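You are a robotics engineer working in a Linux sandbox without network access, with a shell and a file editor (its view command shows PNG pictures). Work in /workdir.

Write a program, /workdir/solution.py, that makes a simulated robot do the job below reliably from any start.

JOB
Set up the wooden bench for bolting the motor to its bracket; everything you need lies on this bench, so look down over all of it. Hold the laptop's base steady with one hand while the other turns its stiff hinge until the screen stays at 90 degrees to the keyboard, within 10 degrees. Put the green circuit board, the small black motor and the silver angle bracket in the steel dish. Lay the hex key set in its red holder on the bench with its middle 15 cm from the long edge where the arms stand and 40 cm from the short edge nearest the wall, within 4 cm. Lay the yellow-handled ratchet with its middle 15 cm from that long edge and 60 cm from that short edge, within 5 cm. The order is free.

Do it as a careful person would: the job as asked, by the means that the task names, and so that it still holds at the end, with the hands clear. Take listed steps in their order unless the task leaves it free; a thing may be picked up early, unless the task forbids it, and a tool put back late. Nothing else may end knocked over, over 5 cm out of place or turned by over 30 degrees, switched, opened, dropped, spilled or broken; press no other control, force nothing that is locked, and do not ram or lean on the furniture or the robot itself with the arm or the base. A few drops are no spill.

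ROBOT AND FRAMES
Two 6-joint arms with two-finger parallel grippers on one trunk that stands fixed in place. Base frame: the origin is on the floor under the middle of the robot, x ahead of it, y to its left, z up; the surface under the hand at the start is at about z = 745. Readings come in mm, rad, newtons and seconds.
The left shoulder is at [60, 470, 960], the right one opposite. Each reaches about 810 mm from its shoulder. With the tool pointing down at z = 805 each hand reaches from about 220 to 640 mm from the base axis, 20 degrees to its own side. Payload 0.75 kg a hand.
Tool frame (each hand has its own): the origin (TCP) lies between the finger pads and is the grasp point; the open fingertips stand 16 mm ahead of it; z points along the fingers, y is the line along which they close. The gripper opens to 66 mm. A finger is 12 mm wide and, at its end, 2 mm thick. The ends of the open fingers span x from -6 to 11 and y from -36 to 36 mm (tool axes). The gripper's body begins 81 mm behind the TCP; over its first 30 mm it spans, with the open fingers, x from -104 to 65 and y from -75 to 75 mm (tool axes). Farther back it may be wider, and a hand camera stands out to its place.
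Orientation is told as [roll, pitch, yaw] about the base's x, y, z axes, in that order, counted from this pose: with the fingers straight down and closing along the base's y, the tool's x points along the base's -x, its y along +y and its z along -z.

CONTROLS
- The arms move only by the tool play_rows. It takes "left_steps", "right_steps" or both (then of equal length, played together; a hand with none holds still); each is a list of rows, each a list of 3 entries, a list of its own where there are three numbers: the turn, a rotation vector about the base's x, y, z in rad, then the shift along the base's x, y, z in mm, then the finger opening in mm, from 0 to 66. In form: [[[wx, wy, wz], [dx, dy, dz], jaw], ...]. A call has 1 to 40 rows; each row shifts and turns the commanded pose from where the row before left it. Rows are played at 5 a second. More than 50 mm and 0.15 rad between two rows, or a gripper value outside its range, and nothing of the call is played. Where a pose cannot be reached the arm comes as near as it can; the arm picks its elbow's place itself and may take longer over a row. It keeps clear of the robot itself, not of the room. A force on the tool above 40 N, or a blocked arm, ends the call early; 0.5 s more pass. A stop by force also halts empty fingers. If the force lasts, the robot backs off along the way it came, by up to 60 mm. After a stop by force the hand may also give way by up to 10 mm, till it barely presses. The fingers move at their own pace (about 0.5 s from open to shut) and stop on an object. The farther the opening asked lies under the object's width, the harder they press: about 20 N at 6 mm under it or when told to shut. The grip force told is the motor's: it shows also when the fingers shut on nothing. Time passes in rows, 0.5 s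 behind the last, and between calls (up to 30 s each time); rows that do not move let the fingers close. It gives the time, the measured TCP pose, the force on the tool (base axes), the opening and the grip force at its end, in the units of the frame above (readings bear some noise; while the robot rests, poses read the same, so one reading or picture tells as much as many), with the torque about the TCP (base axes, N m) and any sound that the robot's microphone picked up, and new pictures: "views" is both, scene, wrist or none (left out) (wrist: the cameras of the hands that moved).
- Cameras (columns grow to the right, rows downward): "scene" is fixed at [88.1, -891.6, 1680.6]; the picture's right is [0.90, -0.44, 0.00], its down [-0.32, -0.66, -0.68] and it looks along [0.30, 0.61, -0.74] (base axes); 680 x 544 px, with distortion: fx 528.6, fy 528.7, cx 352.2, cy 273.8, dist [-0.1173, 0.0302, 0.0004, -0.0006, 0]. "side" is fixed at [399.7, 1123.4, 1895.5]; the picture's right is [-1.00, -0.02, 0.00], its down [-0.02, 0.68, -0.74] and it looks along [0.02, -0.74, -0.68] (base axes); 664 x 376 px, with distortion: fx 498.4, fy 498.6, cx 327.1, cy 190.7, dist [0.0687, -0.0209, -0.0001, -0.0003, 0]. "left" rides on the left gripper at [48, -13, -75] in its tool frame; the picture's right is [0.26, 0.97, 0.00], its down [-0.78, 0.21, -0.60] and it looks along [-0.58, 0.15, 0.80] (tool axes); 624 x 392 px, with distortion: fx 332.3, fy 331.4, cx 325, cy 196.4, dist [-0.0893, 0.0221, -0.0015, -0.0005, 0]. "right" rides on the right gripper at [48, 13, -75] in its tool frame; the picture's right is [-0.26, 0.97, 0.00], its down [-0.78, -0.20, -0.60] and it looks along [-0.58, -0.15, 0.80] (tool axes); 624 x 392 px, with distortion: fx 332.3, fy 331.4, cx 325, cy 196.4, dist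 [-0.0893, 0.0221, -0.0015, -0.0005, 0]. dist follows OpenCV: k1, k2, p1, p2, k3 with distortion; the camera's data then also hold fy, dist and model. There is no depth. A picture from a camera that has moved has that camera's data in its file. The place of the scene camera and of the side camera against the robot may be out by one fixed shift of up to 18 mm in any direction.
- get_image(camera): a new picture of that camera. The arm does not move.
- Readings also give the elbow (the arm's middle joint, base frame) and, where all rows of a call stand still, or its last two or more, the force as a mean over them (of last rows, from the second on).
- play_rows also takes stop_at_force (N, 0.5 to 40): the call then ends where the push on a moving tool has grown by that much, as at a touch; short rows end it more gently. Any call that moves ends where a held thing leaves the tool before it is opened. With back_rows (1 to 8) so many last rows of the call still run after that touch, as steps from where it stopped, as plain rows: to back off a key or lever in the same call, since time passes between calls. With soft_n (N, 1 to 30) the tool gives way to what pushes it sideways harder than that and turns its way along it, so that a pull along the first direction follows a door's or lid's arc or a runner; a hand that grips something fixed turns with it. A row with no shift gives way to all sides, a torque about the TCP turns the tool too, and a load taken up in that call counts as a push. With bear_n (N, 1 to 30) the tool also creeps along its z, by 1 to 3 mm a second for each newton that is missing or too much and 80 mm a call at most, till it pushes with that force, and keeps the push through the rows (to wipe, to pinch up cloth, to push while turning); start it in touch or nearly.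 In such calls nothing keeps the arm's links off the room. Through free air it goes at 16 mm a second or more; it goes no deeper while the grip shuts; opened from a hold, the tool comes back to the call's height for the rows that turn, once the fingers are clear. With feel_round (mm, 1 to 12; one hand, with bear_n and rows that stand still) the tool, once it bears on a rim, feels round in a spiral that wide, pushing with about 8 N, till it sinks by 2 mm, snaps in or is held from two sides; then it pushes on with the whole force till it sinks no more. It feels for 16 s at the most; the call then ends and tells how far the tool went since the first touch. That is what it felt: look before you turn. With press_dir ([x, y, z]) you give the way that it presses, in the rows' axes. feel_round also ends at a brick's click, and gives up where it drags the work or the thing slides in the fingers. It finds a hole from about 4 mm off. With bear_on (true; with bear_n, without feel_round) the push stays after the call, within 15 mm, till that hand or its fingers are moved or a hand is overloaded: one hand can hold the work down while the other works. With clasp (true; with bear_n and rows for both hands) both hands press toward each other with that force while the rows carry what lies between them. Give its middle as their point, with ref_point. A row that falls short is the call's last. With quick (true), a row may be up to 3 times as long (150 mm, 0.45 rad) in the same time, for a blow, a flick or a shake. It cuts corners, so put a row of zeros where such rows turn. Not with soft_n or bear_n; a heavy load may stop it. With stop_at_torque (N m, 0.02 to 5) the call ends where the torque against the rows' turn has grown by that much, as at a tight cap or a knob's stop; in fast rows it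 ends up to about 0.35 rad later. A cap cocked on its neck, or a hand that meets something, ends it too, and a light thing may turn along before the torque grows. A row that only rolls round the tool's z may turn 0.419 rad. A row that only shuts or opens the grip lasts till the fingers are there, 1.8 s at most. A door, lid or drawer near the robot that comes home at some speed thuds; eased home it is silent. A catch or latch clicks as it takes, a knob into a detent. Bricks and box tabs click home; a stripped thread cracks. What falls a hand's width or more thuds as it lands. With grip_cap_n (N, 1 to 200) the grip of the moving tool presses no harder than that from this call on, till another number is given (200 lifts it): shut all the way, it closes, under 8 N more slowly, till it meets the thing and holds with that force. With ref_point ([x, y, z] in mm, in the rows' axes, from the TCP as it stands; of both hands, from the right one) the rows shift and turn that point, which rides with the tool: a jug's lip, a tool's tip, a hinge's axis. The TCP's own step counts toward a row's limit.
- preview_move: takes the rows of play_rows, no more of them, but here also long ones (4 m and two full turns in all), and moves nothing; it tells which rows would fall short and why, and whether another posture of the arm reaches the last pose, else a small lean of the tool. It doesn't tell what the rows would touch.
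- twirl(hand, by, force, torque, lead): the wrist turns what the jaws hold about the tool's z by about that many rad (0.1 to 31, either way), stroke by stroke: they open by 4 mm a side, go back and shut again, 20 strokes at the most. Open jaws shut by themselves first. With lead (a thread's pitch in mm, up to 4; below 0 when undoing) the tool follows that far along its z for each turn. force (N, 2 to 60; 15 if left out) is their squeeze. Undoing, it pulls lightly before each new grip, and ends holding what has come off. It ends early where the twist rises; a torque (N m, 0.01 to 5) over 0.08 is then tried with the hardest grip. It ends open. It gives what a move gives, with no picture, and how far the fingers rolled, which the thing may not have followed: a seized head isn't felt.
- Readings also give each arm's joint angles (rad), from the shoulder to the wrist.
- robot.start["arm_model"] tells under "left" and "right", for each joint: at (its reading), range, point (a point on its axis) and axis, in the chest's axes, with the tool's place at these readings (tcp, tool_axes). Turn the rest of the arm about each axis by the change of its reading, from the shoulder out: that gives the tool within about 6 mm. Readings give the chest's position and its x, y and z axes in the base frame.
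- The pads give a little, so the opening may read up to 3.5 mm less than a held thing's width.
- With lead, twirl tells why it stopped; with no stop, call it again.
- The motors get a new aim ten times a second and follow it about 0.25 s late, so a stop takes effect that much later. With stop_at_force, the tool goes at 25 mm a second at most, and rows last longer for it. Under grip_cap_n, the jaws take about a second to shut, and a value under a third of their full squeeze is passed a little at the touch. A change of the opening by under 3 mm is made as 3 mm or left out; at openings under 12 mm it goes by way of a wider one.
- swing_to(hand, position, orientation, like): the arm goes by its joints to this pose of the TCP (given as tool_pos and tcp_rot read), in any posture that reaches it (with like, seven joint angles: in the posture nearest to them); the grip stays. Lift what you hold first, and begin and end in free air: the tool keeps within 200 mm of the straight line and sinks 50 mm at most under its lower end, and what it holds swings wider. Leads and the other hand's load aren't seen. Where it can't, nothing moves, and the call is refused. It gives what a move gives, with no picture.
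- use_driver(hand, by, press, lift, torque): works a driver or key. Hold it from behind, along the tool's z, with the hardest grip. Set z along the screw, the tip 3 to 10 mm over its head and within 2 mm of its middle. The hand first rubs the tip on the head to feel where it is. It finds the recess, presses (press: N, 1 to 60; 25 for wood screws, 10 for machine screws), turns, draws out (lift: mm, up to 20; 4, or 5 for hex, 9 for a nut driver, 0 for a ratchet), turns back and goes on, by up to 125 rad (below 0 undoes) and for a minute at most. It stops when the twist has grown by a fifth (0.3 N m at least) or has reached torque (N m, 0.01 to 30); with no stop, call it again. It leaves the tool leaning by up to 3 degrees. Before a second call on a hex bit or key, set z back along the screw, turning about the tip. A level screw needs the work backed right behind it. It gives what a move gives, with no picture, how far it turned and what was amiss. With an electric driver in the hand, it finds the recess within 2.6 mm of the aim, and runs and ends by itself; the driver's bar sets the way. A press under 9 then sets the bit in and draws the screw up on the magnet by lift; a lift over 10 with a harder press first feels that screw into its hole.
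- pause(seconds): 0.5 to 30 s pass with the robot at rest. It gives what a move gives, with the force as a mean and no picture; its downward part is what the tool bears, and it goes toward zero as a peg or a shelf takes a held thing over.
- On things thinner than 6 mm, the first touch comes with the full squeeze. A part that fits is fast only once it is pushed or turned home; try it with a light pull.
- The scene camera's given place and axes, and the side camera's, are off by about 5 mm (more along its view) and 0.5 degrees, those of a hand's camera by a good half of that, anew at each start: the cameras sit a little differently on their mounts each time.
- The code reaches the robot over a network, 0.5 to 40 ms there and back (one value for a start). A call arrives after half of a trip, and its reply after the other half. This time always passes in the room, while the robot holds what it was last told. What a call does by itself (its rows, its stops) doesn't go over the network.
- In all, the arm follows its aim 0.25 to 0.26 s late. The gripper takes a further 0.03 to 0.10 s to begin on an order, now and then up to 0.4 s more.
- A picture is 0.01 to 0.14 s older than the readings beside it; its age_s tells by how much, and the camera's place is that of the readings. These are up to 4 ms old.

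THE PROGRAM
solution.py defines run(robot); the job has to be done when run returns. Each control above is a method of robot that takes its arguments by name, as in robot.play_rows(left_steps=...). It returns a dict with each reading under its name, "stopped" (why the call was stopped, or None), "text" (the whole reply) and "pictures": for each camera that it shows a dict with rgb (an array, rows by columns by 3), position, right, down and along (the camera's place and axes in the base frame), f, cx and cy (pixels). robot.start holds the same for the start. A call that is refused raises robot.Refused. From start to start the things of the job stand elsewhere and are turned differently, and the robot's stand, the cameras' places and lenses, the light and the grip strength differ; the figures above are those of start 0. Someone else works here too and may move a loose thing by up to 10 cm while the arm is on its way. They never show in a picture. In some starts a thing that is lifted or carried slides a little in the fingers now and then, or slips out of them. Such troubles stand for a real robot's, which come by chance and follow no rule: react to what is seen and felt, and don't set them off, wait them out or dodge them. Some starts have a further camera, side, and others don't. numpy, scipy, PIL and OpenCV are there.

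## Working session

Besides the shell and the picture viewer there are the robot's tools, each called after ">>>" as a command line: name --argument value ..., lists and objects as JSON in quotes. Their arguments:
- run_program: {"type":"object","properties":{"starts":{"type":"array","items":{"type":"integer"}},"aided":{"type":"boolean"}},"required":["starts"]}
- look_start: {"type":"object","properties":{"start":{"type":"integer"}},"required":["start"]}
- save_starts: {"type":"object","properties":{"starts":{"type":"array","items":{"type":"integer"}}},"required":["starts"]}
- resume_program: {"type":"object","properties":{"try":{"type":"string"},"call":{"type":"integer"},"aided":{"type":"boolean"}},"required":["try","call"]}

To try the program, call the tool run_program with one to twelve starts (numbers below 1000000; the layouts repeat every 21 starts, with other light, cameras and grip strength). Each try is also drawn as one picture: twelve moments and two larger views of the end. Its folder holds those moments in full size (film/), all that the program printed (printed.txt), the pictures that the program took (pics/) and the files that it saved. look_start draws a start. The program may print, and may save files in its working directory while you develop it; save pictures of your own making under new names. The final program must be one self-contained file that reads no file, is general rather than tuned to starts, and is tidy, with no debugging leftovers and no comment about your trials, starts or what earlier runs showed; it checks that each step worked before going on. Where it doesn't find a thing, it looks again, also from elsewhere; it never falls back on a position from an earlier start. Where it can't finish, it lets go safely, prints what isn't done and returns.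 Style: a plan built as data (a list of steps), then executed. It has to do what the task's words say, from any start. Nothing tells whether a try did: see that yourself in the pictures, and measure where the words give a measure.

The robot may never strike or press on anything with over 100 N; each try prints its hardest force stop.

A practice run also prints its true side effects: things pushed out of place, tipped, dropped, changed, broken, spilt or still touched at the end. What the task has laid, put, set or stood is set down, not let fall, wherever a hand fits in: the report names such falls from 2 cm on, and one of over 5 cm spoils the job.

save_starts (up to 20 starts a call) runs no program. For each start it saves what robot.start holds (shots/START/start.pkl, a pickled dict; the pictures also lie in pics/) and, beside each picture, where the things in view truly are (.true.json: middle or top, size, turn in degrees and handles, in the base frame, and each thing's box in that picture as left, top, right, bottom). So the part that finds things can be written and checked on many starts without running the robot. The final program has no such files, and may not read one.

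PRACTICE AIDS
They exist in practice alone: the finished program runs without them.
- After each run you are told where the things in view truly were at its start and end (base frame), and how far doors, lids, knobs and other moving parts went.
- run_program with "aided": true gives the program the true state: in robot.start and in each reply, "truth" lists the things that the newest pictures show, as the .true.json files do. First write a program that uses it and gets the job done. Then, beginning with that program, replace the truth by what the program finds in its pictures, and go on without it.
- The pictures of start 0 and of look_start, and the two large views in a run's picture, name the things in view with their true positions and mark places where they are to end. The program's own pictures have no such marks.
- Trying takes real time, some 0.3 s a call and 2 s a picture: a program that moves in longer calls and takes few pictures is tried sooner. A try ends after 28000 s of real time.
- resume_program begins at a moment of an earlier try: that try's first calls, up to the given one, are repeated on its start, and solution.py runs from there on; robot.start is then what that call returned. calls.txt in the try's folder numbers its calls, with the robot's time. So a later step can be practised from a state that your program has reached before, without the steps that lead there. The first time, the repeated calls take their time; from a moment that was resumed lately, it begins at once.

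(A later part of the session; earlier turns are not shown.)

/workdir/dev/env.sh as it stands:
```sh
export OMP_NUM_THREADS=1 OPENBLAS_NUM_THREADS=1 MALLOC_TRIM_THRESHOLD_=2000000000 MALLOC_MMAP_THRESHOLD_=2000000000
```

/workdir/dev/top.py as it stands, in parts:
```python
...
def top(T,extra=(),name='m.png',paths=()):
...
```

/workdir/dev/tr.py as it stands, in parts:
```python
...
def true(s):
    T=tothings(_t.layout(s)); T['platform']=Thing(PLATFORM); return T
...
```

```bash
cd /workdir; cat src/c_view.py
```

```text
# ------------------------------------------------------------------ fitting shapes to pictures

PLAIN_WOOD = np.array([5.05, 0.19, -0.4])       # the bench's lightness and hues in white light
MODEL_ERROR = 1.2                               # mm by which the shapes differ from the things
BALL = np.array([way / length(way) for way in grid(*[(-1, 0, 1)] * 3) if way.any()])
# The outline of an open finger's end as the hand's camera sees it: corners, and the way inward.
FINGER_OUTLINE = np.array([(13.5, 60.5, -22, -1, 0, 0), (8.7, 33, 16, -1, 1, 0),
                           (-1.8, 33, 16, 0, 1, 0), (-14.7, 36.2, -22, 0, 1, 0)])
MOUNT_SHIFTS = grid(np.linspace(-7, 7, 25), np.linspace(-7, 7, 25), np.linspace(-11, 11, 21))
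GLARE = 5.4                                     # from this lightness on, its hues are washed out


def ramp(value, low, high):
    return ((value - low) / (high - low)).clip(0, 1)


def blur(image, sigma):
    return cv2.GaussianBlur(np.float32(image), (0, 0), sigma)


def above_mean(image, weights, sigma):
    """How far each pixel lies above the weighted mean of its surroundings."""
    sums, total = (cv2.blur(cv2.blur(np.float32(one), (5 * sigma // 2,) * 2), (5 * sigma // 2,) * 2)
                   for one in (image * weights, weights))
    return image - sums / (total + 1e-3)


class Error:
    """How far a camera or an arm lies from where it is told to be."""

    def __init__(self, size):
        self.pose = np.zeros(size)


class View:
    """A picture and its camera, which is fixed in the room or rides on a hand."""

    def __init__(self, picture, mount, hand=None):
        self.picture, self.mount, self.fault = picture, mount, hand and hand.fault
        eye = np.array(picture["position"], float)
        origin, axes = hand.read_pose if hand else (eye, np.eye(3))
        self.eye = (eye - origin) @ axes
        self.axes = axes.T @ np.array([picture["right"], picture["down"], picture["along"]], float).T
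        self.carrier = partial(hand.true_pose, hand.joints) if hand else lambda: (origin, axes)
        self.blind = np.zeros(picture["rgb"].shape[:2], np.uint8)     # where the robot shows

    def camera(self):
        origin, axes = self.carrier()
        return origin + axes @ (self.eye + self.mount.pose[3:]), axes @ turn(self.mount.pose[:3]) @ self.axes

    def project(self, points):
        """Pixels of points; those behind or far beside the camera land outside the picture."""
        eye, axes = self.camera()
        local = (points - eye) @ axes
        flat = local[..., :2] / np.maximum(local[..., 2:], 0.3 * length(local)[..., None])
        x, y = flat[..., 0], flat[..., 1]
        square = np.minimum(x * x + y * y, 1.6)
        k1, k2, p1, p2, k3 = self.picture["dist"]
        gain = 1 + square * (k1 + square * (k2 + square * k3))
        return np.stack([
            self.picture["cx"] + self.picture["f"] * (x * gain + 2 * p1 * x * y + p2 * (square + 2 * x * x)),
            self.picture["cy"] + self.picture["fy"] * (y * gain + 2 * p2 * x * y + p1 * (square + 2 * y * y))], -1)

    @staticmethod
    def sample(image, pixels, outside=0):
        pixels = np.float32(pixels).reshape(len(pixels), -1, 2)
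        return cv2.remap(image, pixels, None, cv2.INTER_LINEAR, borderValue=(outside,) * 4)

    def shows(self, pixels):
        return self.sample(self.blind, pixels, 1).reshape(pixels.shape[:-1]) == 0

    def cover(self, middles, radii, joined=False):
        """Marks the pixels that these balls take up, or the hull of them all, as blind."""
        eye, axes = self.camera()
        ahead = (middles - eye) @ axes[:, 2] > radii + 12
        skins = self.project(middles[ahead, None] + (radii[ahead, None, None] + 2) * BALL)
        for skin in [skins.reshape(-1, 2)] if joined and ahead.any() else skins:
            cv2.fillConvexPoly(self.blind, cv2.convexHull(np.int32(skin)), 1)

    @cached_property
    def tones(self):
        return blur(np.sqrt(np.float32(self.picture["rgb"])), 0.8)

    @cached_property
    def evidence(self):
        """For each colour, how much each pixel speaks for it (1) or against it (-1)."""
        rgb = blur(self.picture["rgb"], 0.7)
        r, g, b = np.log(rgb + 10).transpose(2, 0, 1)
        hues = np.dstack([(r + g + b) / 3, r - g, b - (r + g) / 2])
        pixels = self.project(grid(np.arange(230, 760, 12), np.arange(-480, 480, 12), [BENCH_Z]))
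        top = self.sample(hues, pixels)[self.shows(pixels), 0]
        top = top[(top[:, 2] < -0.17) | (top[:, 0] > GLARE)]
        wood = PLAIN_WOOD
        if len(top) > 10:
            top = top[top[:, 0] >= np.percentile(top[:, 0], 90) - 0.8]
            wood = np.median(top[top[:, 2] <= np.percentile(top[:, 2], 75)], 0)
            if wood[0] > GLARE:
                wood = np.r_[wood[0] + 0.1, PLAIN_WOOD[1:]]
        light, redder, bluer = np.float32(hues - wood).transpose(2, 0, 1)
        lit = ramp(light, -0.9, -0.5) * (1 - self.blind)
        glare = ramp(rgb[..., 0], 243, 252) * ramp(-above_mean(rgb[..., 2], lit, 60), -60, -35)
        pale = (bluer - redder) / 0.59          # 0 on wood, 1 on anything grey
        green = ramp(-redder - 0.3 * bluer.clip(0), 0.16, 0.4)
        red = ramp(redder, 0.15, 0.35)
        yellow = ramp(-bluer - 1.6 * redder, 0.1, 0.22) * (1 - green)
        grey = np.maximum(ramp(pale, 0.35, 0.7) * (1 - glare), ramp(-light, 0.9, 1.4))
        foreign = np.max([grey, green, red, yellow * (1 - glare)], 0)
        grey = grey * (1 - green) * (1 - red)
        grain = cv2.erode(blur(np.abs(blur(r - b, 1.2) - blur(r - b, 5)), 4), np.ones((13, 13)))
        woody = lit * ((ramp(grain, 0.005, 0.014) - 0.5) * ramp(-rgb[..., 2], -250, -235)
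                       + (above_mean(r - b, lit, 18) / 0.06).clip(-1.5, 1.5))
        dark, metal = 2 * grey * ramp(-light, 0.1, 0.6) - 1, 2 * grey - 1 + glare
        dusky = np.maximum(dark, 2 * ramp(-light, 0.55, 0.95) - 1)
        dimmed = ramp(-above_mean(light, 1 - grey, 10), 0.02, 0.25)
        return np.array([
            woody, dark, dusky, metal, np.maximum(0.7 * metal, 1.1 * dimmed - 0.5), np.maximum(dark, 0.7 * metal),
            green + foreign - 1, red + foreign - 1, np.maximum(yellow + foreign - 1, -0.3),
            np.maximum(ramp(bluer, 0.5, 0.7) + foreign - 1, 0.5 * dusky), 2 * ramp(light, -0.3, 0.1) * np.maximum(grey, glare) - 1,
            1.3 * foreign - 0.3, -0.6 * foreign, -woody], np.float32)


class Outline:
    """The edges of one thing that one view should show, and where the picture has them."""

    def __init__(self, view, thing, things):
        self.view, self.thing = view, thing
        eye, _ = view.camera()
        pieces = []
        for part in thing.shape.parts:
            origin, axes = thing.frame_of(part)
            spacing = max(5 * length(eye - origin) / view.picture["f"], np.ptp(part.corners) / 45)
            points, along = part.edge_points(spacing, part.edges_seen((eye - origin) @ axes))
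            pieces.append(np.c_[points, along, np.full(len(points), part.on_lid)])
        self.marks = np.vstack(pieces)
        self.marks = self.marks[view.shows(view.project(self.world()))] if len(self.marks) else self.marks
        points = self.world()
        free = np.all([other.met(points, eye, -0.3).min(0) > 1 for other in things], 0)
        self.marks = self.marks[free]
        self.pixels = view.project(points[free])
        self.blur = MODEL_ERROR * view.picture["f"] / length(points[free] - eye)
        self.weights = 1 / (1 + self.blur ** 2) / max(1, free.sum() / 12)     # neighbouring marks err alike
        along = view.project(self.world(0.5)) - self.pixels
        self.across = along[:, ::-1] * [1, -1] / (length(along)[:, None] + 1e-9)

    def world(self, ahead=0.0):
        local, pose = self.marks[:, :3] + ahead * self.marks[:, 3:6], self.thing.pose
        (origin, axes), (hinge, lid) = frame(pose), lid_frame(pose, pose[LID])
        return np.where(self.marks[:, 6:] > 0, hinge + local @ lid.T, origin + local @ axes.T)

    def slopes(self, items):
        """How the marks' pixels move with each entry (first axis) of these items' poses."""
        slopes = []
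        for item in items:
            pose = item.pose
            for item.pose in pose + 1e-4 * np.eye(len(pose)):
                bears = item in (self.thing, self.view.mount, self.view.fault)
                slopes.append(self.view.project(self.world()) if bears else self.pixels)
            item.pose = pose
        return 1e4 * (np.array(slopes) - self.pixels)

    def match(self, reach):
        """How far across each mark the strongest near edge lies, and how clear that edge is."""
        steps = np.arange(-reach - 1, reach + 1.1, 0.5)
        pixels = self.pixels[:, None] + steps[:, None] * self.across[:, None]
        tones, shown = self.view.sample(self.view.tones, pixels), self.view.shows(pixels)
        rise = length(tones[:, 4:] - tones[:, :-4]) * (shown[:, 4:] & shown[:, :-4])
        peak = rise[:, 1:-1] * (rise[:, 1:-1] >= np.maximum(rise[:, 2:], rise[:, :-2]))
        best = (np.sqrt(peak) * np.exp(-0.7 * (steps[3:-3] / reach) ** 2)).argmax(1)
        rows = np.arange(len(best))
        before, top, after = (rise[rows, best + k] for k in range(3))
        between = (0.25 * (before - after) / np.minimum(before - 2 * top + after, -1e-3)).clip(-0.25, 0.25)
        return steps[best + 3] + between, ((peak[rows, best] - 0.5) / 1.5).clip(0, 1)

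    def hits(self):
        """For each mark, how surely the picture has an edge just there."""
        misses, trust = self.match(3)
        return trust * (np.abs(misses) < 1.5)


def outlines(views, things, among):
    every = [Outline(view, thing, among) for view in views for thing in things]
    return [outline for outline in every if len(outline.marks)]


def edge_hits(views, things, among):
    return np.hstack([np.zeros(5)] + [outline.hits() for outline in outlines(views, things, among)])


def sharpness(views, things, among):
    """The share of these things' edges that the pictures bear out."""
    return edge_hits(views, things, among).mean()


class Belief:
    """The settled poses of things, cameras and arms, and the covariance of their errors."""

    def __init__(self, spreads):
        self.means, self.covariance = {}, np.zeros((0, 0))
        for item, spread in spreads.items():
            self.admit(item, np.diag(spread ** 2))

    def entries(self, item):
        return np.array([one is item for one in self.means for _ in one.pose], bool)

    def admit(self, item, covariance):
        self.drop(item)
        self.means[item] = item.pose.copy()
        self.covariance = block_diag(self.covariance, covariance)

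    def drop(self, item):
        keep = ~self.entries(item)
        self.covariance = self.covariance[keep][:, keep]
        self.means.pop(item, None)

    def loosen(self, item, spreads):
        entries = self.entries(item)
        self.covariance[entries, entries] += spreads ** 2

    @property
    def root(self):
        return np.linalg.cholesky(self.covariance + 1e-10 * np.eye(len(self.covariance)))

    @property
    def offsets(self):
        """How far the poses are just now from the settled ones."""
        return np.hstack([item.pose - mean for item, mean in self.means.items()])

    def move_to(self, offsets):
        for item, mean in self.means.items():
            item.pose = mean + offsets[self.entries(item)]

    def revert(self):
        self.move_to(0 * self.offsets)

    def align(self, views, things, among):
        """Tries the three ways in which the poses are least sure, and goes where most edges meet."""
        seen = outlines(views, things, among)
        if sum(len(outline.marks) for outline in seen) < 10:
            return
        slopes = [np.tensordot(self.root.T, outline.slopes(self.means), 1) for outline in seen]
        across = np.hstack([(slope * outline.across).sum(2) for slope, outline in zip(slopes, seen)])
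        ways, sizes, _ = np.linalg.svd(across / np.sqrt(across.shape[1]), full_matrices=False)
        shares = grid(*[np.linspace(-2.6, 2.6, 2 * min(int(size / 1.6) + 1, 13) + 1) for size in sizes[:3]])
        shares = shares[length(shares) < 3]
        strength = np.full(len(shares), 1e-3)
        for slope, outline in zip(slopes, seen):
            view, soft = outline.view, blur(outline.view.tones, 1.5)
            pixels = np.float32(outline.pixels + np.tensordot(shares, np.tensordot(ways[:, :3].T, slope, 1), 1))
            one, other = (pixels + np.float32(side * outline.across) for side in (2.5, -2.5))
            rise = length(view.sample(soft, one) - view.sample(soft, other))
            strength += (rise.clip(max=4) * (view.shows(one) & view.shows(other))).sum(1)
        best = shares[(strength * (1 - 0.015 * length(shares) ** 2)).argmax()]
        self.move_to(self.offsets + self.root @ ways[:, :3] @ best)

    def fit(self, views, things, among, reaches, least=0.0):
        """Fits the poses to the edges; keeps them, and says so, if this share of the edges is met."""
        root = self.root
        information = unit = np.eye(len(root))
        for reach in reaches:
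            seen = outlines(views, things, among)
            if not seen:
                break
            misses, trust = np.hstack([outline.match(np.hypot(reach, outline.blur.mean())) for outline in seen])
            stray = np.hypot(reach / 4, np.hstack([outline.blur for outline in seen]) / 2)
            slopes = np.hstack([(outline.slopes(self.means) * outline.across).sum(2) for outline in seen]).T @ root
            weights = trust = trust * np.hstack([outline.weights for outline in seen])
            gone = np.linalg.solve(root, self.offsets)
            for _ in range(5):
                information = slopes.T * weights @ slopes + unit
                step = np.linalg.solve(information, slopes.T * weights @ misses - gone)
                weights = trust / (1 + ((misses - slopes @ step) / stray) ** 2)
            self.move_to(root @ (gone + step))
        if least and sharpness(views, things, among) < least:
            self.revert()
            return False
        self.means = {item: item.pose.copy() for item in self.means}
        self.covariance = root @ np.linalg.solve(information, root.T)
        return True


def finger_contrast(view):
    """For each of the MOUNT_SHIFTS, how clearly the open fingers stand out where they should."""
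    origin, axes = view.carrier()
    marks = np.vstack([np.linspace(a, b, 10) for a, b in zip(FINGER_OUTLINE, FINGER_OUTLINE[1:])])
    marks = np.vstack([marks, marks * [1, -1, 1, 1, -1, 1]])
    moved = marks[:, :3] - (MOUNT_SHIFTS - view.mount.pose[3:])[:, None]
    inside, outside = (view.sample(view.tones.mean(2), view.project(origin + (moved + depth * marks[:, 3:]) @ axes.T))
                       for depth in (0.5, -0.5))
    return (outside - inside).clip(0, 3).mean(1)


def plan_points(low, counts, step):
    x, y = np.meshgrid(*(low[k] + step * np.arange(counts[k]) for k in (0, 1)), indexing="ij")
    return np.dstack([x, y, np.full(x.shape, BENCH_Z)])


def scores(view, trials, known, step, shifts):
    """How well trial things (first axis), moved by up to `shifts` steps, suit the colours."""
    eye, _ = view.camera()
    shape, middle = trials[0].shape, trials[0].pose[:2]
    corners = np.vstack([origin + part.corners @ axes.T for trial in trials for part in shape.parts
                         for origin, axes in [trial.frame_of(part)]])
    flat = (eye + (corners - eye) * (eye[2] - BENCH_Z) / (eye[2] - corners[:, 2:]).clip(60))[:, :2]
    flat = flat.clip(middle - 650, middle + 650)
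    low = flat.min(0) - 5 * step
    counts = (np.ptp(flat, axis=0) / step).astype(int) + 11
    points = plan_points(low, counts, step).reshape(-1, 3)
    window = plan_points(low - shifts * step, counts + 2 * shifts, step)
    pixels = view.project(window)
    shown = view.shows(pixels)
    for other in known:
        covered = np.isfinite(other.met(window[shown], eye, 2.5).min(0))
        shown[shown] = (covered | (shape is LAPTOP)) if other.shape is BENCH else ~covered
    around = FLOOR if shape is BENCH else BARE
    colours = np.array([part.colour for part in shape.parts])
    maps = {colour: view.sample(view.evidence[colour], pixels) * shown for colour in {*colours, around}}
    fits, areas = [], []
    for trial in trials:
        met = trial.met(points, eye)
        body = np.isfinite(met.min(0)).reshape(counts)
        painted = np.where(body, colours[met.argmin(0)].reshape(counts), -1)
        painted[(cv2.dilate(np.uint8(body), np.ones((7, 7))) > 0) & ~body] = around
        areas.append(body.sum() + 1)
        fits.append(sum(cv2.matchTemplate(image, np.float32(painted == colour), cv2.TM_CCORR)
                        for colour, image in maps.items()))
    return np.array(fits) / np.mean(areas)


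def search(views, shape, poses, known, step, reach, count=1):
    """The things (with their fit) that suit the colours best, within reach of these poses."""
    trials = [Thing(shape, pose) for pose in poses]
    shifts = (np.broadcast_to(reach, 2) / step).astype(int)
    fits, found = sum(scores(view, trials, known, step, shifts) for view in views), []
    for _ in range(count):
        k, i, j = np.unravel_index(fits.argmax(), fits.shape)
        found.append((fits[k, i, j], Thing(shape, poses[k] + np.r_[step * ([i, j] - shifts), 0, 0, 0])))
        apart = int(40 / step)
        fits[:, max(i - apart, 0):i + apart, max(j - apart, 0):j + apart] = -9
    return found


def varied(pose, yaws, lids=(0,)):
    return pose + grid([0], [0], [0], rad(yaws), rad(lids))


def leeway(shape, mm):
    """Spreads for the pose of a thing that stands on the bench, known to about so many mm."""
    return mm * np.array([1, 1, 0, 0.01 * (shape is not DISH), 0.015 * (shape is LAPTOP)])


# The size of a cell, and the turns and lid angles that a first search tries.
SEARCHES = {BENCH.name: (12, range(-60, 61, 4), [0]),
            LAPTOP.name: (11, range(0, 360, 10), [60, 95, 130]),
            DISH.name: (5, [0], [0]),
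            RATCHET.name: (4, range(0, 360, 10), [0])}


def locate(views, shape, middle, reach, known):
    """The best matches (fit, thing), in their order, for a shape within reach of (x, y, lift)."""
    step, yaws, lids = SEARCHES.get(shape.name, (3.5, range(0, shape.period, 15), [0]))
    rough = search(views, shape, varied(np.r_[middle, 0, 0], yaws, lids), known, step, reach, 4)
    turns = np.linspace(-0.8, 0.8, 7) * np.ptp(yaws[:2]) if len(yaws) > 1 else [0]
    tilts = np.arange(-15, 16, 7.5) if shape is LAPTOP else [0]
    return sorted((search(views, shape, varied(thing.pose, turns, tilts), known, 0.55 * step, 5 * step)[0]
                   for fit, thing in rough if fit >= min(rough[0][0], 0.5 * rough[0][0])),
                  key=itemgetter(0), reverse=True)


def likeliest(views, shape, poses, known):
    """The thing at the pose that suits colours and edges best; in doubt, one near the first."""
    trials, step = [Thing(shape, pose) for pose in poses], 6 if shape is LAPTOP else 3
    merit = sum(scores(view, trials, known, step, np.zeros(2, int))[:, 0, 0] for view in views)
    merit += [0.0015 * (edge_hits(views, [trial], known + [trial]) - 0.4).sum() for trial in trials]
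    return trials[(merit + 0.03 * (np.abs(poses - poses[0]) < leeway(shape, 5) + 1e-6).sum(1)).argmax()]


def credit(views, fit, thing, known):
    """A match's merit by colours and edges together; it cannot lie where something else does."""
    clash = thing.gap_to([one for other in known if other.shape is not BENCH for one in other.solids()]) < 1
    return fit + 0.7 * sum(sharpness([view], [thing], known + [thing]) for view in views) - 0.3 * clash * len(views)


def recognise(view, expected, reach, known):
    """The best match (merit, thing) in a close picture; in doubt, one where the thing was expected."""
    shape, (eye, _) = expected.shape, view.camera()
    matches = locate([view], shape, expected.pose[:3], reach, known)[:1]
    flips = range(0, shape.period, 90 if shape is BRACKET else 180)[1:]
    for pose in [*varied(matches[0][1].pose, flips), expected.pose]:
        matches += search([view], shape, varied(pose, [0] if shape is DISH else range(-18, 19, 6)), known, 2, 20)
    matches += search([view], shape, [expected.pose], known, 2, 0)
    merits = []
    for fit, thing in matches:
        Belief({thing: leeway(shape, 8) + 5 * np.eye(5)[LIFT]}).fit([view], [thing], known + [thing], (9, 6, 4, 3))
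        edges = sharpness([view], [thing], known + [thing])
        merit = min(fit + 0.7 * edges, (fit + 0.7 * edges) * ramp(edges, 0.15, 0.3))
        ray = frame(thing.pose)[0] - eye
        thing.pose[:3] += ray * (expected.pose[LIFT] - thing.pose[LIFT]) / ray[2]
        thing.pose[LIFT] = expected.pose[LIFT]
        merits.append((merit + 0.3 * ramp(-length(thing.pose[:2] - expected.pose[:2]), -60, -5), thing))
    return max(merits, key=itemgetter(0))
```

```bash
cd /workdir; . dev/env.sh; cat dev/r2.py; head -40 runs/021_start38/log.txt | cut -c1-200; cat dev/top.py | head -40; cat dev/dry.py
```

```text
from sh import *
L,C,st=loadrun(sys.argv[1])
for spec in sys.argv[2:]:
  s,a,b=spec.split(':')
  for i in range(int(a)-1,int(b)):
    n,k,d=C[i]; rows=k.get(s+'_steps')
    if n=='get_image': continue
    print(i+1,[a for a in k][1:],rows and (len(rows),rows[0][2],np.sum([r[1] for r in rows],0)),d.get(s+'_tool_pos'),d.get(s+'_joint angles'),d.get(s+'_grip_width'),d.get(s+'_force'),(d.get('stopped') or '')[:50],[l[:200] for l in d['text'].split('\n') if 'sound' in l or 'short' in l or 'reach' in l])
[4 11s] furniture 2 ben:-3,2,-0° lap:-2,2,1°,lid130/130
[6 40s]   calibrate l 0.71 J[-0.4  0.3 -0.6  1.   1.   1.2] B[-1. -2.  1.] [ 4.7  1.8 -4.4] ben:-4,2,0° lap:-6,3,1°,lid129/130
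[9 49s]   calibrate r 0.64 J[ 1.7  0.2  0.3 -3.4  0.  -1.8] B[-2.  3. -2.] [0.  2.3 1.1] ben:-2,1,-0° lap:-5,3,1°,lid129/130
[9 49s] loose 4 dis:-3,1,0° key:-1,1,-1° boa:-2,1,-0° rat:-4,3,-1° mot:-3,1,-6° bra:-3,1,1°
[9 49s] lid holder right [571.  47. 776.] lean 50 spot [-103.3  210.     0. ] lean 80
[9 49s] move circuit board left final lean 14 roll 0 [290. 227.   0.] 90
[12 80s]   inspect l boa:-0,-0,-0° m 1.72 s 0.83 J[-0.8  0.3 -0.2  1.1  0.7  0.9] B[-1.  2.  2.]
[14 86s]   inspect l boa:-0,0,-0° m 1.76 s 0.79 J[-0.8  0.3 -0.2  1.1  0.8  0.9] B[-0.  2.  2.]
[19 96s]  took w 29.0 off [ 2.3 -4.8  2.8]
[29 113s]   inspect l boa:-2,1,1° m 1.74 s 0.79 J[-0.7  0.2 -0.1  1.2  0.7  1. ] B[-0.  4.  1.]
[29 113s]  put ([298.0, 223.0, 754.0], 88.0, 0, [745.0, 763.0])
[29 113s]  slid ([641.0, 296.0, 754.0], -130.0, 0, [745.0, 764.0])
[29 113s] lid holder right [572.  50. 776.] lean 50 spot [-103.3  210.     0. ] lean 80
[29 113s] move angle bracket left final lean 0 roll 0 [337.  35.   0.] 45
[31 124s]   inspect l bra:-0,-0,1° m 1.71 s 0.69 J[-0.7  0.1  0.1  1.2  0.6  1. ] B[1. 3. 1.]
[33 128s]   inspect l bra:-0,-0,0° m 1.57 s 0.61 J[-0.6  0.   0.1  1.3  0.6  1. ] B[1. 2. 1.]
[38 137s]  took w 2.1 off [-3.3 -0.4 -2.3]
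[47 154s]   inspect l bra:-0,1,1° m 1.69 s 0.73 J[-0.6  0.   0.3  1.   0.9  1.2] B[2. 2. 3.]
[47 154s]  put ([336.0, 35.0, 760.0], 44.0, 0, [745.0, 775.0])
[47 154s]  slid ([641.0, 296.0, 754.0], -130.0, 0, [745.0, 764.0])
[47 154s] lid holder right [572.  50. 776.] lean 50 spot [-103.3  210.     0. ] lean 80
[47 154s] slide left 68 [717. 464. 765.] lean 35 ([641.0, 296.0, 754.0], -130.0, 0, [745.0, 764.0])
[49 163s]   calibrate l 0.40 J[-0.7  0.   0.1  1.1  1.   1.2] B[2. 3. 3.] [ 4.7  1.8 -5.5] ben:-1,2,-0° lap:-5,6,1°,lid130/130
[55 178s]    STOP stopped in row 5 (left hand): the force on the tool passed its limit at 40 N (the readings are from after the 
[59 182s]  measure lap:22,37,-1°,lid134/135!!
[59 182s] !! turn the laptop's screen to 90 degrees: the left hand was stopped: stopped in row 5 (left hand): the force on the tool passed its limit at 40 N (the readings are from after the stop); the
[59 182s] lid holder right [556.  63. 775.] lean 55 spot [-103.3  210.     0. ] lean 80
[59 182s] slide left 68 [716. 465. 765.] lean 35 ([614.0, 265.0, 754.0], -128.0, 0, [745.0, 764.0])
[61 208s]   calibrate l FAILED J[-0.7  0.1  0.1  1.1  1.   1.2] B[2. 3. 3.] [ 4.7  1.8 -5.5] ben:-2,3,-0° lap:22,37,-1°,lid134/135!!
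[65 216s]    STOP stopped in row 7 (left hand): the force on the tool passed its limit at 40 N (the readings are from after the 
[70 221s]  measure lap:-1,5,-0°,lid139/135
[70 221s] !! turn the laptop's screen to 90 degrees: the left hand was stopped: stopped in row 7 (left hand): the force on the tool passed its limit at 40 N (the readings are from after the stop); the
[70 221s] lid holder right [552.  55. 776.] lean 50 spot [-103.3  210.     0. ] lean 80
[70 221s] slide left 38 [694. 437. 767.] lean 20 ([614.0, 265.0, 754.0], -128.0, 0, [745.0, 764.0])
[72 249s]   calibrate l 0.52 J[-0.6  0.   0.1  1.2  1.1  1.2] B[2. 2. 3.] [ 4.7  1.8 -5.5] ben:-2,3,-0° lap:-2,5,-0°,lid139/135
[82 269s]  measure lap:13,27,-0°,lid134/135!!
[82 269s]  slid ([599.0, 243.0, 754.0], -128.0, 0, [745.0, 764.0])
[82 269s] lid holder right [552.  55. 776.] lean 50 spot [-103.3  210.     0. ] lean 80
[82 269s] slide left 38 [694. 436. 767.] lean 20 ([599.0, 243.0, 754.0], -128.0, 0, [745.0, 764.0])
[84 296s]   calibrate l FAILED J[-0.6  0.   0.1  1.2  1.1  1.2] B[2. 2. 3.] [ 4.7  1.8 -5.5] ben:-2,3,-0° lap:13,27,-0°,lid134/135!!
from tr import *
def top(T,extra=(),name='m.png',paths=()):
    k=1.1; im=np.full((int(900*k),int(1300*k),3),255,np.uint8)
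    def px(p): return np.int32(np.c_[(650-p[:,1])*k,(950-p[:,0])*k])
    for n,t in T.items():
        for part in t.shape.parts:
            o,ax=t.frame_of(part); c=o+part.corners@ax.T
            cv2.polylines(im,[cv2.convexHull(px(c))],True,(0,0,200) if part.on_lid else (0,0,0),1)
        cv2.putText(im,n,tuple(px(t.pose[None,:2])[0].tolist()),0,.45,(200,0,0))
    for m,r in extra:
        for a,b in zip(px(m),r): cv2.circle(im,tuple(a.tolist()),int(b*k),(0,160,0),1)
    for P in paths: cv2.polylines(im,[px(P)],False,(255,0,255),1)
    cv2.imwrite('/workdir/dev/'+name,im)
"""dry.py [-p] layouts... : kinematic dry run, the truth standing in for the pictures"""
from tr import *
import main,time
LOG=[]
class Robot:
    class Refused(Exception): pass
    def __init__(s,T):
        s.T=T; s.A={k:Arm(k) for k in('left','right')}; s.q={k:PARKED.copy() for k in s.A}; s.w={k:66. for k in s.A}; s.held={}; s.rows=0; s.start=s.read(); s.paths=[]
    def read(s):
        d={'stopped':None}
        for k,a in s.A.items():
            p,R,_=a.forward(s.q[k]); d.update({f'{k}_tool_pos':p,f'{k}_tcp_rot':Rotation.from_matrix(R@TOOL_DOWN).as_euler('xyz'),f'{k}_joint angles':np.insert(s.q[k],2,0),f'{k}_grip_width':s.w[k]})
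        return d
    def play_rows(s,**k):
        side='left' if 'left_steps' in k else 'right'; a=s.A[side]; p,R,_=a.forward(s.q[side]); P=[p]; rows=k[side+'_steps']; s.rows+=len(rows)
        for w,d,jaw in rows:
            assert length(np.array(d))<=50 and length(np.array(w))<=0.15
            p=p+d; R=turn(w)@R; P.append(p)
        if 'bear_n' in k: p=p-8*UP
        s.q[side]=a.solve(p,R)[0]; moved=length(P[-1]-P[0])>0
        if side in s.held:
            t,lp,lR=s.held[side]; o=p+R@lp; t.pose[:3]=o-BENCH_Z*UP; t.pose[YAW]=heading((R@lR)[:,0])
            if length(np.diff(P,axis=0)).sum()>70: s.paths.append((t,np.array(P)))
            if jaw>0: del s.held[side]; t.pose[LIFT]=0 if length(t.pose[:2]-s.T['dish'].pose[:2])>60 else t.pose[LIFT]; s.w[side]=jaw
        else:
            s.w[side]=jaw
            if jaw==0 and not moved and 'bear_n' not in k:
                for t in s.T.values():
                    o,ax=frame(t.pose)
                    if t.shape.grips and length(o+ax@t.shape.grips[0].point-p)<25: s.held[side]=(t,(o-p)@R,R.T@ax); s.w[side]=t.shape.grips[0].width
        return s.read()
main.JOINT_PLAY=JOINT_PLAY*0
class W(Workplace):
    def hand_view(s,*a): return None
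    def survey(s,n=3):
        s.park()
        for k,t in s.robot.T.items():
            if t.shape not in s: s.note(Thing(t.shape,t.pose))
    def calibrate(s,h): return 1
    def inspect(s,h,shape): s[shape].pose=next(t for t in s.robot.T.values() if t.shape is shape).pose.copy()
    def measure(s,shape):
        if getattr(s.robot,'pushed',0): s.robot.T['laptop'].pose[LID]=UPRIGHT
        s.inspect(0,shape); return s[shape].pose
main.Workplace=W; main.recognise=lambda v,e,*a:(1,e)
tr0=Hand.trace
def trace(h,c,pace,pressing=False,**o):
    if pressing and pace==8: h.robot.pushed=1
    p=h.pose[0]; tr0(h,c,pace,pressing,**o)
    if pressing and pace==6: d=h.pose[0]-p; h.robot.T['laptop'].pose[:2]+=d[:2]*(1-22/length(d)); LOG.append(f'slid {h.side} {length(d)-22:.0f} lean {np.degrees(np.arccos(-h.pose[1][2,2])):.0f}')
Hand.trace=trace
pm=main.plan_move
def plan_move(*a):
    m=pm(*a); LOG.append(f"{a[1].shape.name.split()[-1][:3]}:{m[0].side[0].upper()}{np.degrees(np.arccos(-m[1].rot[2,2])):.0f}"); return m
main.plan_move=plan_move
main.print=lambda s:(LOG[-1:]==['['+s.split(': ')[-1]+']'] or LOG.append('['+s.split(': ')[-1]+']'))
def perturb(T,rng):
    for _ in range(200):
        k=rng.choice(['board','motor','bracket','keys','ratchet','dish']); t=T[k]; old=t.pose.copy(); a=rng.uniform(0,7)
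        t.pose[:2]+=rng.uniform(50,100)*np.array([np.cos(a),np.sin(a)]); t.pose[YAW]+=rng.normal(0,.3)
        so=[x for n,u in T.items() if n not in(k,'bench') for x in u.solids()]
        if room_for(t.shape,t.pose[None],T['bench'],so,20)[0]>-12: return k
        t.pose=old
def dry(s):
    T=true(s); LOG.clear(); t0=time.process_time()
    if s>=21: LOG.append('moved '+perturb(T,np.random.default_rng(s)))
    R=Robot(T); main.run(R)
    hz=[]
    for t,P in R.paths:
        P=np.vstack([np.linspace(a,b,4) for a,b in zip(P,P[1:])]); ds=length(np.diff(P,axis=0)); q=P[1:]*[1,1,0]+775*UP
        hz.append((P[:,2].max()-745,ds.sum(),(ds*(distance(q,[base_solid(T['laptop'].pose)]+T['platform'].solids())<20)).sum()))
    hz=np.array(hz).reshape(-1,3)
    print(s,*LOG,'| z',hz[:,0].round().astype(int),f'len {hz[:,1].sum():.0f} over {hz[:,2].sum():.0f} rows {R.rows} cpu {time.process_time()-t0:.0f}',flush=True)
    return R
if __name__=='__main__':
    for s in map(int,sys.argv[1:]): dry(s)
```

```bash
cd /workdir; . dev/env.sh; cd dev; python r2.py ../runs/021_start38 left:49:58 left:61:82 | cut -c1-260; python -c "
from top import *
T=true(17); top(T)
"; sed -n 40,100p ../runs/021_start38/log.txt | cut -c1-190
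```

```text
50 [] (7, 0.0, array([ -5.3,  -3.4, -29.8])) [729.5, 471.0, 790.7] [0.065, 0.998, 0.0, 0.986, -0.4, 0.604, 0.62] 0.0 [-0.7, 0.2, 5.0]  []
51 [] (6, 0.0, array([ 9. , -0.6, -6.8])) [735.5, 471.1, 779.6] [0.066, 1.04, 0.0, 0.944, -0.422, 0.597, 0.646] 0.0 [-23.7, 2.9, 5.2]  []
52 [] (6, 0.0, array([ -8.7,  -0.6, -21.4])) [733.5, 471.0, 768.2] [0.066, 1.054, 0.0, 0.958, -0.442, 0.571, 0.667] 0.0 [6.3, 0.6, 8.0]  []
53 [] (22, 0.0, array([-52.9, -72.8,  17.9])) [686.4, 435.5, 782.0] [0.152, 0.876, 0.0, 1.285, -0.703, 0.49, 1.035] 0.0 [28.8, 12.1, -0.1]  []
54 [] (12, 0.0, array([-17.2, -33.7, -26.1])) [683.6, 432.2, 782.0] [0.154, 0.864, 0.0, 1.307, -0.696, 0.471, 1.03] 0.0 [24.4, 24.6, 8.6]  []
55 [] (10, 0.0, array([ -2.7, -32.3,  -5.5])) [682.4, 434.7, 782.5] [0.152, 0.862, 0.0, 1.311, -0.698, 0.478, 1.045] 0.0 [-8.3, 1.5, 2.1] stopped in row 5 (left hand): the force on the too []
56 [] (6, 0.0, array([13.5, 19.9, -6.9])) [696.9, 449.6, 782.6] [0.106, 0.897, 0.0, 1.227, -0.534, 0.485, 0.808] 0.0 [-19.4, 1.7, 4.6]  []
57 [] (9, 0.0, array([ 4.4, -3.9, 70.7])) [697.0, 450.6, 823.8] [0.108, 0.827, 0.0, 1.203, -0.463, 0.585, 0.719] 0.0 [4.8, 0.4, -9.3]  []
62 [] (7, 0.0, array([  2.2,  -5.5, -29.4])) [735.4, 470.0, 797.1] [0.066, 0.998, 0.0, 0.974, -0.415, 0.59, 0.641] 0.0 [1.5, 0.1, 4.4]  []
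63 [] (6, 0.0, array([ -4.1,   5.2, -21. ])) [730.8, 471.3, 776.1] [0.066, 1.031, 0.0, 0.974, -0.429, 0.583, 0.653] 0.0 [0.5, -0.3, 4.2]  []
64 [] (5, 0.0, array([  0.3,  -0.2, -10. ])) [730.1, 471.3, 764.1] [0.066, 1.056, 0.0, 0.963, -0.429, 0.579, 0.658] 0.0 [-16.4, 0.8, 5.4]  []
65 [] (21, 0.0, array([-56.1, -75.6,  14.8])) [725.4, 472.0, 768.9] [0.068, 1.026, 0.0, 1.009, -0.456, 0.562, 0.693] 0.0 [-19.1, 1.9, 2.9] stopped in row 7 (left hand): the force on the too []
66 [] (6, 0.0, array([12.5, 19.6, -7.6])) [739.8, 490.1, 766.7] [0.033, 1.087, 0.0, 0.89, -0.389, 0.6, 0.597] 0.0 [-26.4, 1.2, 5.0]  []
67 [] (9, 0.0, array([ 4.4,  0.2, 71. ])) [737.7, 491.2, 803.5] [0.03, 1.021, 0.0, 0.885, -0.335, 0.686, 0.522] 0.0 [1.5, -1.1, -9.1]  []
68 [] (5, 0.0, array([-0.4, -4.4,  8.2])) [740.0, 488.6, 815.0] [0.035, 0.997, 0.0, 0.906, -0.347, 0.663, 0.536] 0.0 [20.3, 0.3, -7.8]  []
71 [] (13, 0.0, array([-32.2, -42.2, -12.4])) [713.2, 445.3, 834.2] [0.024, 1.014, 0.0, 0.716, 0.047, 1.049, -0.869] 0.0 [-30.7, 0.3, 1.0]  []
73 [] (8, 0.0, array([ -6.6,   3.3, -45.4])) [707.9, 450.8, 793.1] [0.03, 1.033, 0.0, 0.819, -0.002, 0.922, -0.848] 0.0 [-0.7, 0.0, 5.6]  []
74 [] (6, 0.0, array([ 7.1, -2.8, -9. ])) [711.5, 447.7, 780.0] [0.037, 1.068, 0.0, 0.794, -0.014, 0.906, -0.838] 0.0 [-26.0, 1.4, 5.2]  []
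75 [] (6, 0.0, array([ -7.5,   3.3, -20.6])) [705.9, 447.3, 764.4] [0.037, 1.079, 0.0, 0.824, -0.005, 0.881, -0.838] 0.2 [-15.6, -0.6, 8.3]  []
76 [] (16, 0.0, array([-27.7, -49.4,  22.9])) [682.1, 432.0, 770.7] [0.079, 0.942, 0.0, 1.087, -0.086, 0.719, -0.723] 0.0 [30.4, 9.6, -6.0]  []
77 [] (9, 0.0, array([-12.3, -30.5,  -4.6])) [675.2, 419.3, 774.0] [0.094, 0.918, 0.0, 1.124, -0.061, 0.714, -0.726] 0.0 [27.0, 16.8, -2.3]  []
78 [] (8, 0.0, array([ -0.7, -19.7, -10.4])) [676.1, 407.0, 777.7] [0.113, 0.922, 0.0, 1.101, -0.051, 0.738, -0.73] 0.0 [-12.4, 21.9, 9.3]  []
79 [] (9, 0.0, array([24.2, 71.6,  1.8])) [687.8, 420.6, 770.0] [0.077, 0.991, 0.0, 0.983, 0.003, 0.808, -0.777] 0.0 [-24.1, 1.4, 3.7]  []
80 [] (9, 0.0, array([ 4.7, -3.2, 70.5])) [688.0, 420.0, 808.1] [0.086, 0.935, 0.0, 0.955, -0.023, 0.902, -0.784] 0.0 [1.1, 0.2, -8.2]  []
[84 296s]   calibrate l FAILED J[-0.6  0.   0.1  1.2  1.1  1.2] B[2. 2. 3.] [ 4.7  1.8 -5.5] ben:-2,3,-0° lap:13,27,-0°,lid134/135!!
[94 314s]  measure lap:20,34,-0°,lid134/135!!
[94 314s]  slid ([593.0, 236.0, 754.0], -128.0, 0, [745.0, 764.0])
[94 314s] lid holder right [552.  54. 776.] lean 50 spot [-103.3  210.     0. ] lean 80
[94 314s] slide left 38 [694. 436. 767.] lean 20 ([593.0, 236.0, 754.0], -128.0, 0, [745.0, 764.0])
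[96 342s]   calibrate l FAILED J[-0.6  0.   0.1  1.2  1.1  1.2] B[2. 2. 3.] [ 4.7  1.8 -5.5] ben:-2,3,-0° lap:20,34,-0°,lid134/135!!
[106 359s]  measure lap:23,37,-0°,lid134/135!!
[106 359s]  slid ([590.0, 233.0, 754.0], -128.0, 0, [745.0, 764.0])
[106 359s] lid holder right [553.  55. 776.] lean 50 spot [-103.3  210.     0. ] lean 80
[106 359s] slide left 38 [694. 437. 767.] lean 20 ([590.0, 233.0, 754.0], -128.0, 0, [745.0, 764.0])
[108 386s]   calibrate l FAILED J[-0.6  0.   0.1  1.2  1.1  1.2] B[2. 2. 3.] [ 4.7  1.8 -5.5] ben:-2,3,-0° lap:23,37,-0°,lid134/135!!
[119 404s]  measure lap:13,23,-0°,lid136/135!!
[119 404s]  slid ([590.0, 233.0, 754.0], -128.0, 0, [745.0, 764.0])
[119 404s] lid holder right [522.  95. 776.] lean 50 spot [-103.3  210.     0. ] lean 80
[123 439s]  measure lap:-2,5,0°,lid136/135
[123 439s] !! turn the laptop's screen to 90 degrees: the laptop is not where it was
[123 439s] lid holder right [535.  81. 776.] lean 50 spot [-103.3  210.     0. ] lean 80
[126 465s]  measure lap:-2,5,0°,lid135/135
[127 465s]   calibrate r 0.49 J[ 0.6  0.   0.5 -3.2 -0.2 -2.8] B[-3.  8. -4.] [0.  2.3 1.1] ben:-3,4,-0° lap:-4,5,0°,lid135/135
[132 512s]   calibrate l 0.65 J[-0.6  0.   0.   1.1  1.3  1.3] B[1. 3. 4.] [ 4.7  1.8 -5.5] ben:-3,4,-0° lap:-4,5,0°,lid135/135
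[135 519s]  measure lap:-3,5,0°,lid90/90
[142 560s]  measure lap:-3,5,0°,lid90/89
[142 560s] slide left -81 [441. 111. 767.] lean 20 ([590.0, 233.0, 754.0], -128.0, 0, [745.0, 764.0])
[144 591s]   calibrate l 0.35 J[-0.5 -0.1 -0.1  0.6  1.4  1.1] B[1. 4. 4.] [ 4.7  1.8 -5.5] ben:-3,4,-0° lap:-4,5,0°,lid90/89
[148 601s]    STOP stopped in row 23 (left hand): the arm was blocked (hand on something outside); the commanded pose is now the 
[152 605s]  measure lap:-5,4,0°,lid90/89
[152 605s] !! leave the laptop where it stood: the left hand was stopped: stopped in row 23 (left hand): the arm was blocked (hand on something outside); the commanded pose is now the measur
[153 628s]   let go left [430.  97. 820.] 12.0
[154 630s] slide left -81 [441. 110. 767.] lean 20 ([591.0, 234.0, 754.0], -128.0, 0, [745.0, 764.0])
[156 632s]   calibrate l 0.41 J[-0.4 -0.1 -0.1  0.6  1.4  1.1] B[1. 4. 3.] [ 4.7  1.8 -5.5] ben:-3,4,-0° lap:-5,4,0°,lid90/89
[160 642s]    STOP stopped in row 23 (left hand): the arm was blocked (hand on something outside); the commanded pose is now the 
[164 646s]  measure lap:-5,4,0°,lid90/89
[164 646s] !! leave the laptop where it stood: the left hand was stopped: stopped in row 23 (left hand): the arm was blocked (hand on something outside); the commanded pose is now the measur
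[165 668s]   let go left [431.  98. 818.] 12.0
[166 669s] slide left -81 [441. 110. 767.] lean 20 ([591.0, 234.0, 754.0], -128.0, 0, [745.0, 764.0])
[168 672s]   calibrate l 0.40 J[-0.4 -0.1 -0.1  0.6  1.4  1.1] B[1. 4. 4.] [ 4.7  1.8 -5.5] ben:-3,4,-0° lap:-5,4,0°,lid90/89
[172 682s]    STOP stopped in row 23 (left hand): the arm was blocked (hand on something outside); the commanded pose is now the 
[176 686s]  measure lap:-5,4,0°,lid90/89
[176 686s] !! leave the laptop where it stood: the left hand was stopped: stopped in row 23 (left hand): the arm was blocked (hand on something outside); the commanded pose is now the measur
[177 711s]   let go left [432.  96. 819.] 12.0
[178 713s] slide left -81 [441. 110. 767.] lean 20 ([591.0, 234.0, 754.0], -128.0, 0, [745.0, 764.0])
[180 715s]   calibrate l 0.45 J[-0.3 -0.1 -0.1  0.7  1.4  1.1] B[0. 4. 3.] [ 4.7  1.8 -5.5] ben:-3,4,-0° lap:-5,4,0°,lid90/89
[185 727s]    STOP stopped in row 21 (left hand): the arm was blocked (hand on something outside); the commanded pose is now the 
[189 731s]  measure lap:-5,4,0°,lid90/89
[189 731s] !! leave the laptop where it stood: the left hand was stopped: stopped in row 21 (left hand): the arm was blocked (hand on something outside); the commanded pose is now the measur
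[190 751s]   let go left [430.  97. 818.] 12.0
[191 752s] slide left -81 [441. 110. 767.] lean 20 ([591.0, 234.0, 754.0], -128.0, 0, [745.0, 764.0])
[193 755s]   calibrate l 0.40 J[-0.4 -0.1 -0.1  0.6  1.5  1.1] B[0. 4. 4.] [ 4.7  1.8 -5.5] ben:-3,4,-0° lap:-5,4,0°,lid90/89
[197 766s]    STOP stopped in row 23 (left hand): the force on the tool passed its limit at 40 N (the readings are from after the
[201 770s]  measure lap:-8,-1,0°,lid90/89
[201 770s] !! leave the laptop where it stood: the left hand was stopped: stopped in row 23 (left hand): the force on the tool passed its limit at 40 N (the readings are from after the stop)
[202 793s]   let go left [432.  98. 819.] 12.0
[203 794s] slide left -81 [441. 110. 767.] lean 20 ([594.0, 239.0, 754.0], -128.0, 0, [745.0, 764.0])
[205 797s]   calibrate l 0.39 J[-0.3 -0.1 -0.1  0.4  1.6  1. ] B[1. 4. 4.] [ 4.7  1.8 -5.5] ben:-3,4,-0° lap:-8,-1,0°,lid90/89
[210 809s]    STOP stopped in row 3 (left hand): the force on the tool passed its limit at 40 N (the readings are from after the 
[214 812s]  measure lap:-12,-7,1°,lid90/89
[214 812s] !! leave the laptop where it stood: the left hand was stopped: stopped in row 3 (left hand): the force on the tool passed its limit at 40 N (the readings are from after the stop);
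[215 834s]   let go left [436. 102. 818.] 12.0
[216 836s] slide left -81 [441. 110. 767.] lean 20 ([598.0, 245.0, 754.0], -129.0, 0, [745.0, 764.0])
[218 839s]   calibrate l 0.37 J[-0.3 -0.  -0.1  0.4  1.6  1. ] B[1. 4. 4.] [ 4.7  1.8 -5.5] ben:-3,4,-0° lap:-12,-7,1°,lid90/89
[227 856s]  measure lap:-52,-56,1°,lid90/89!!
```

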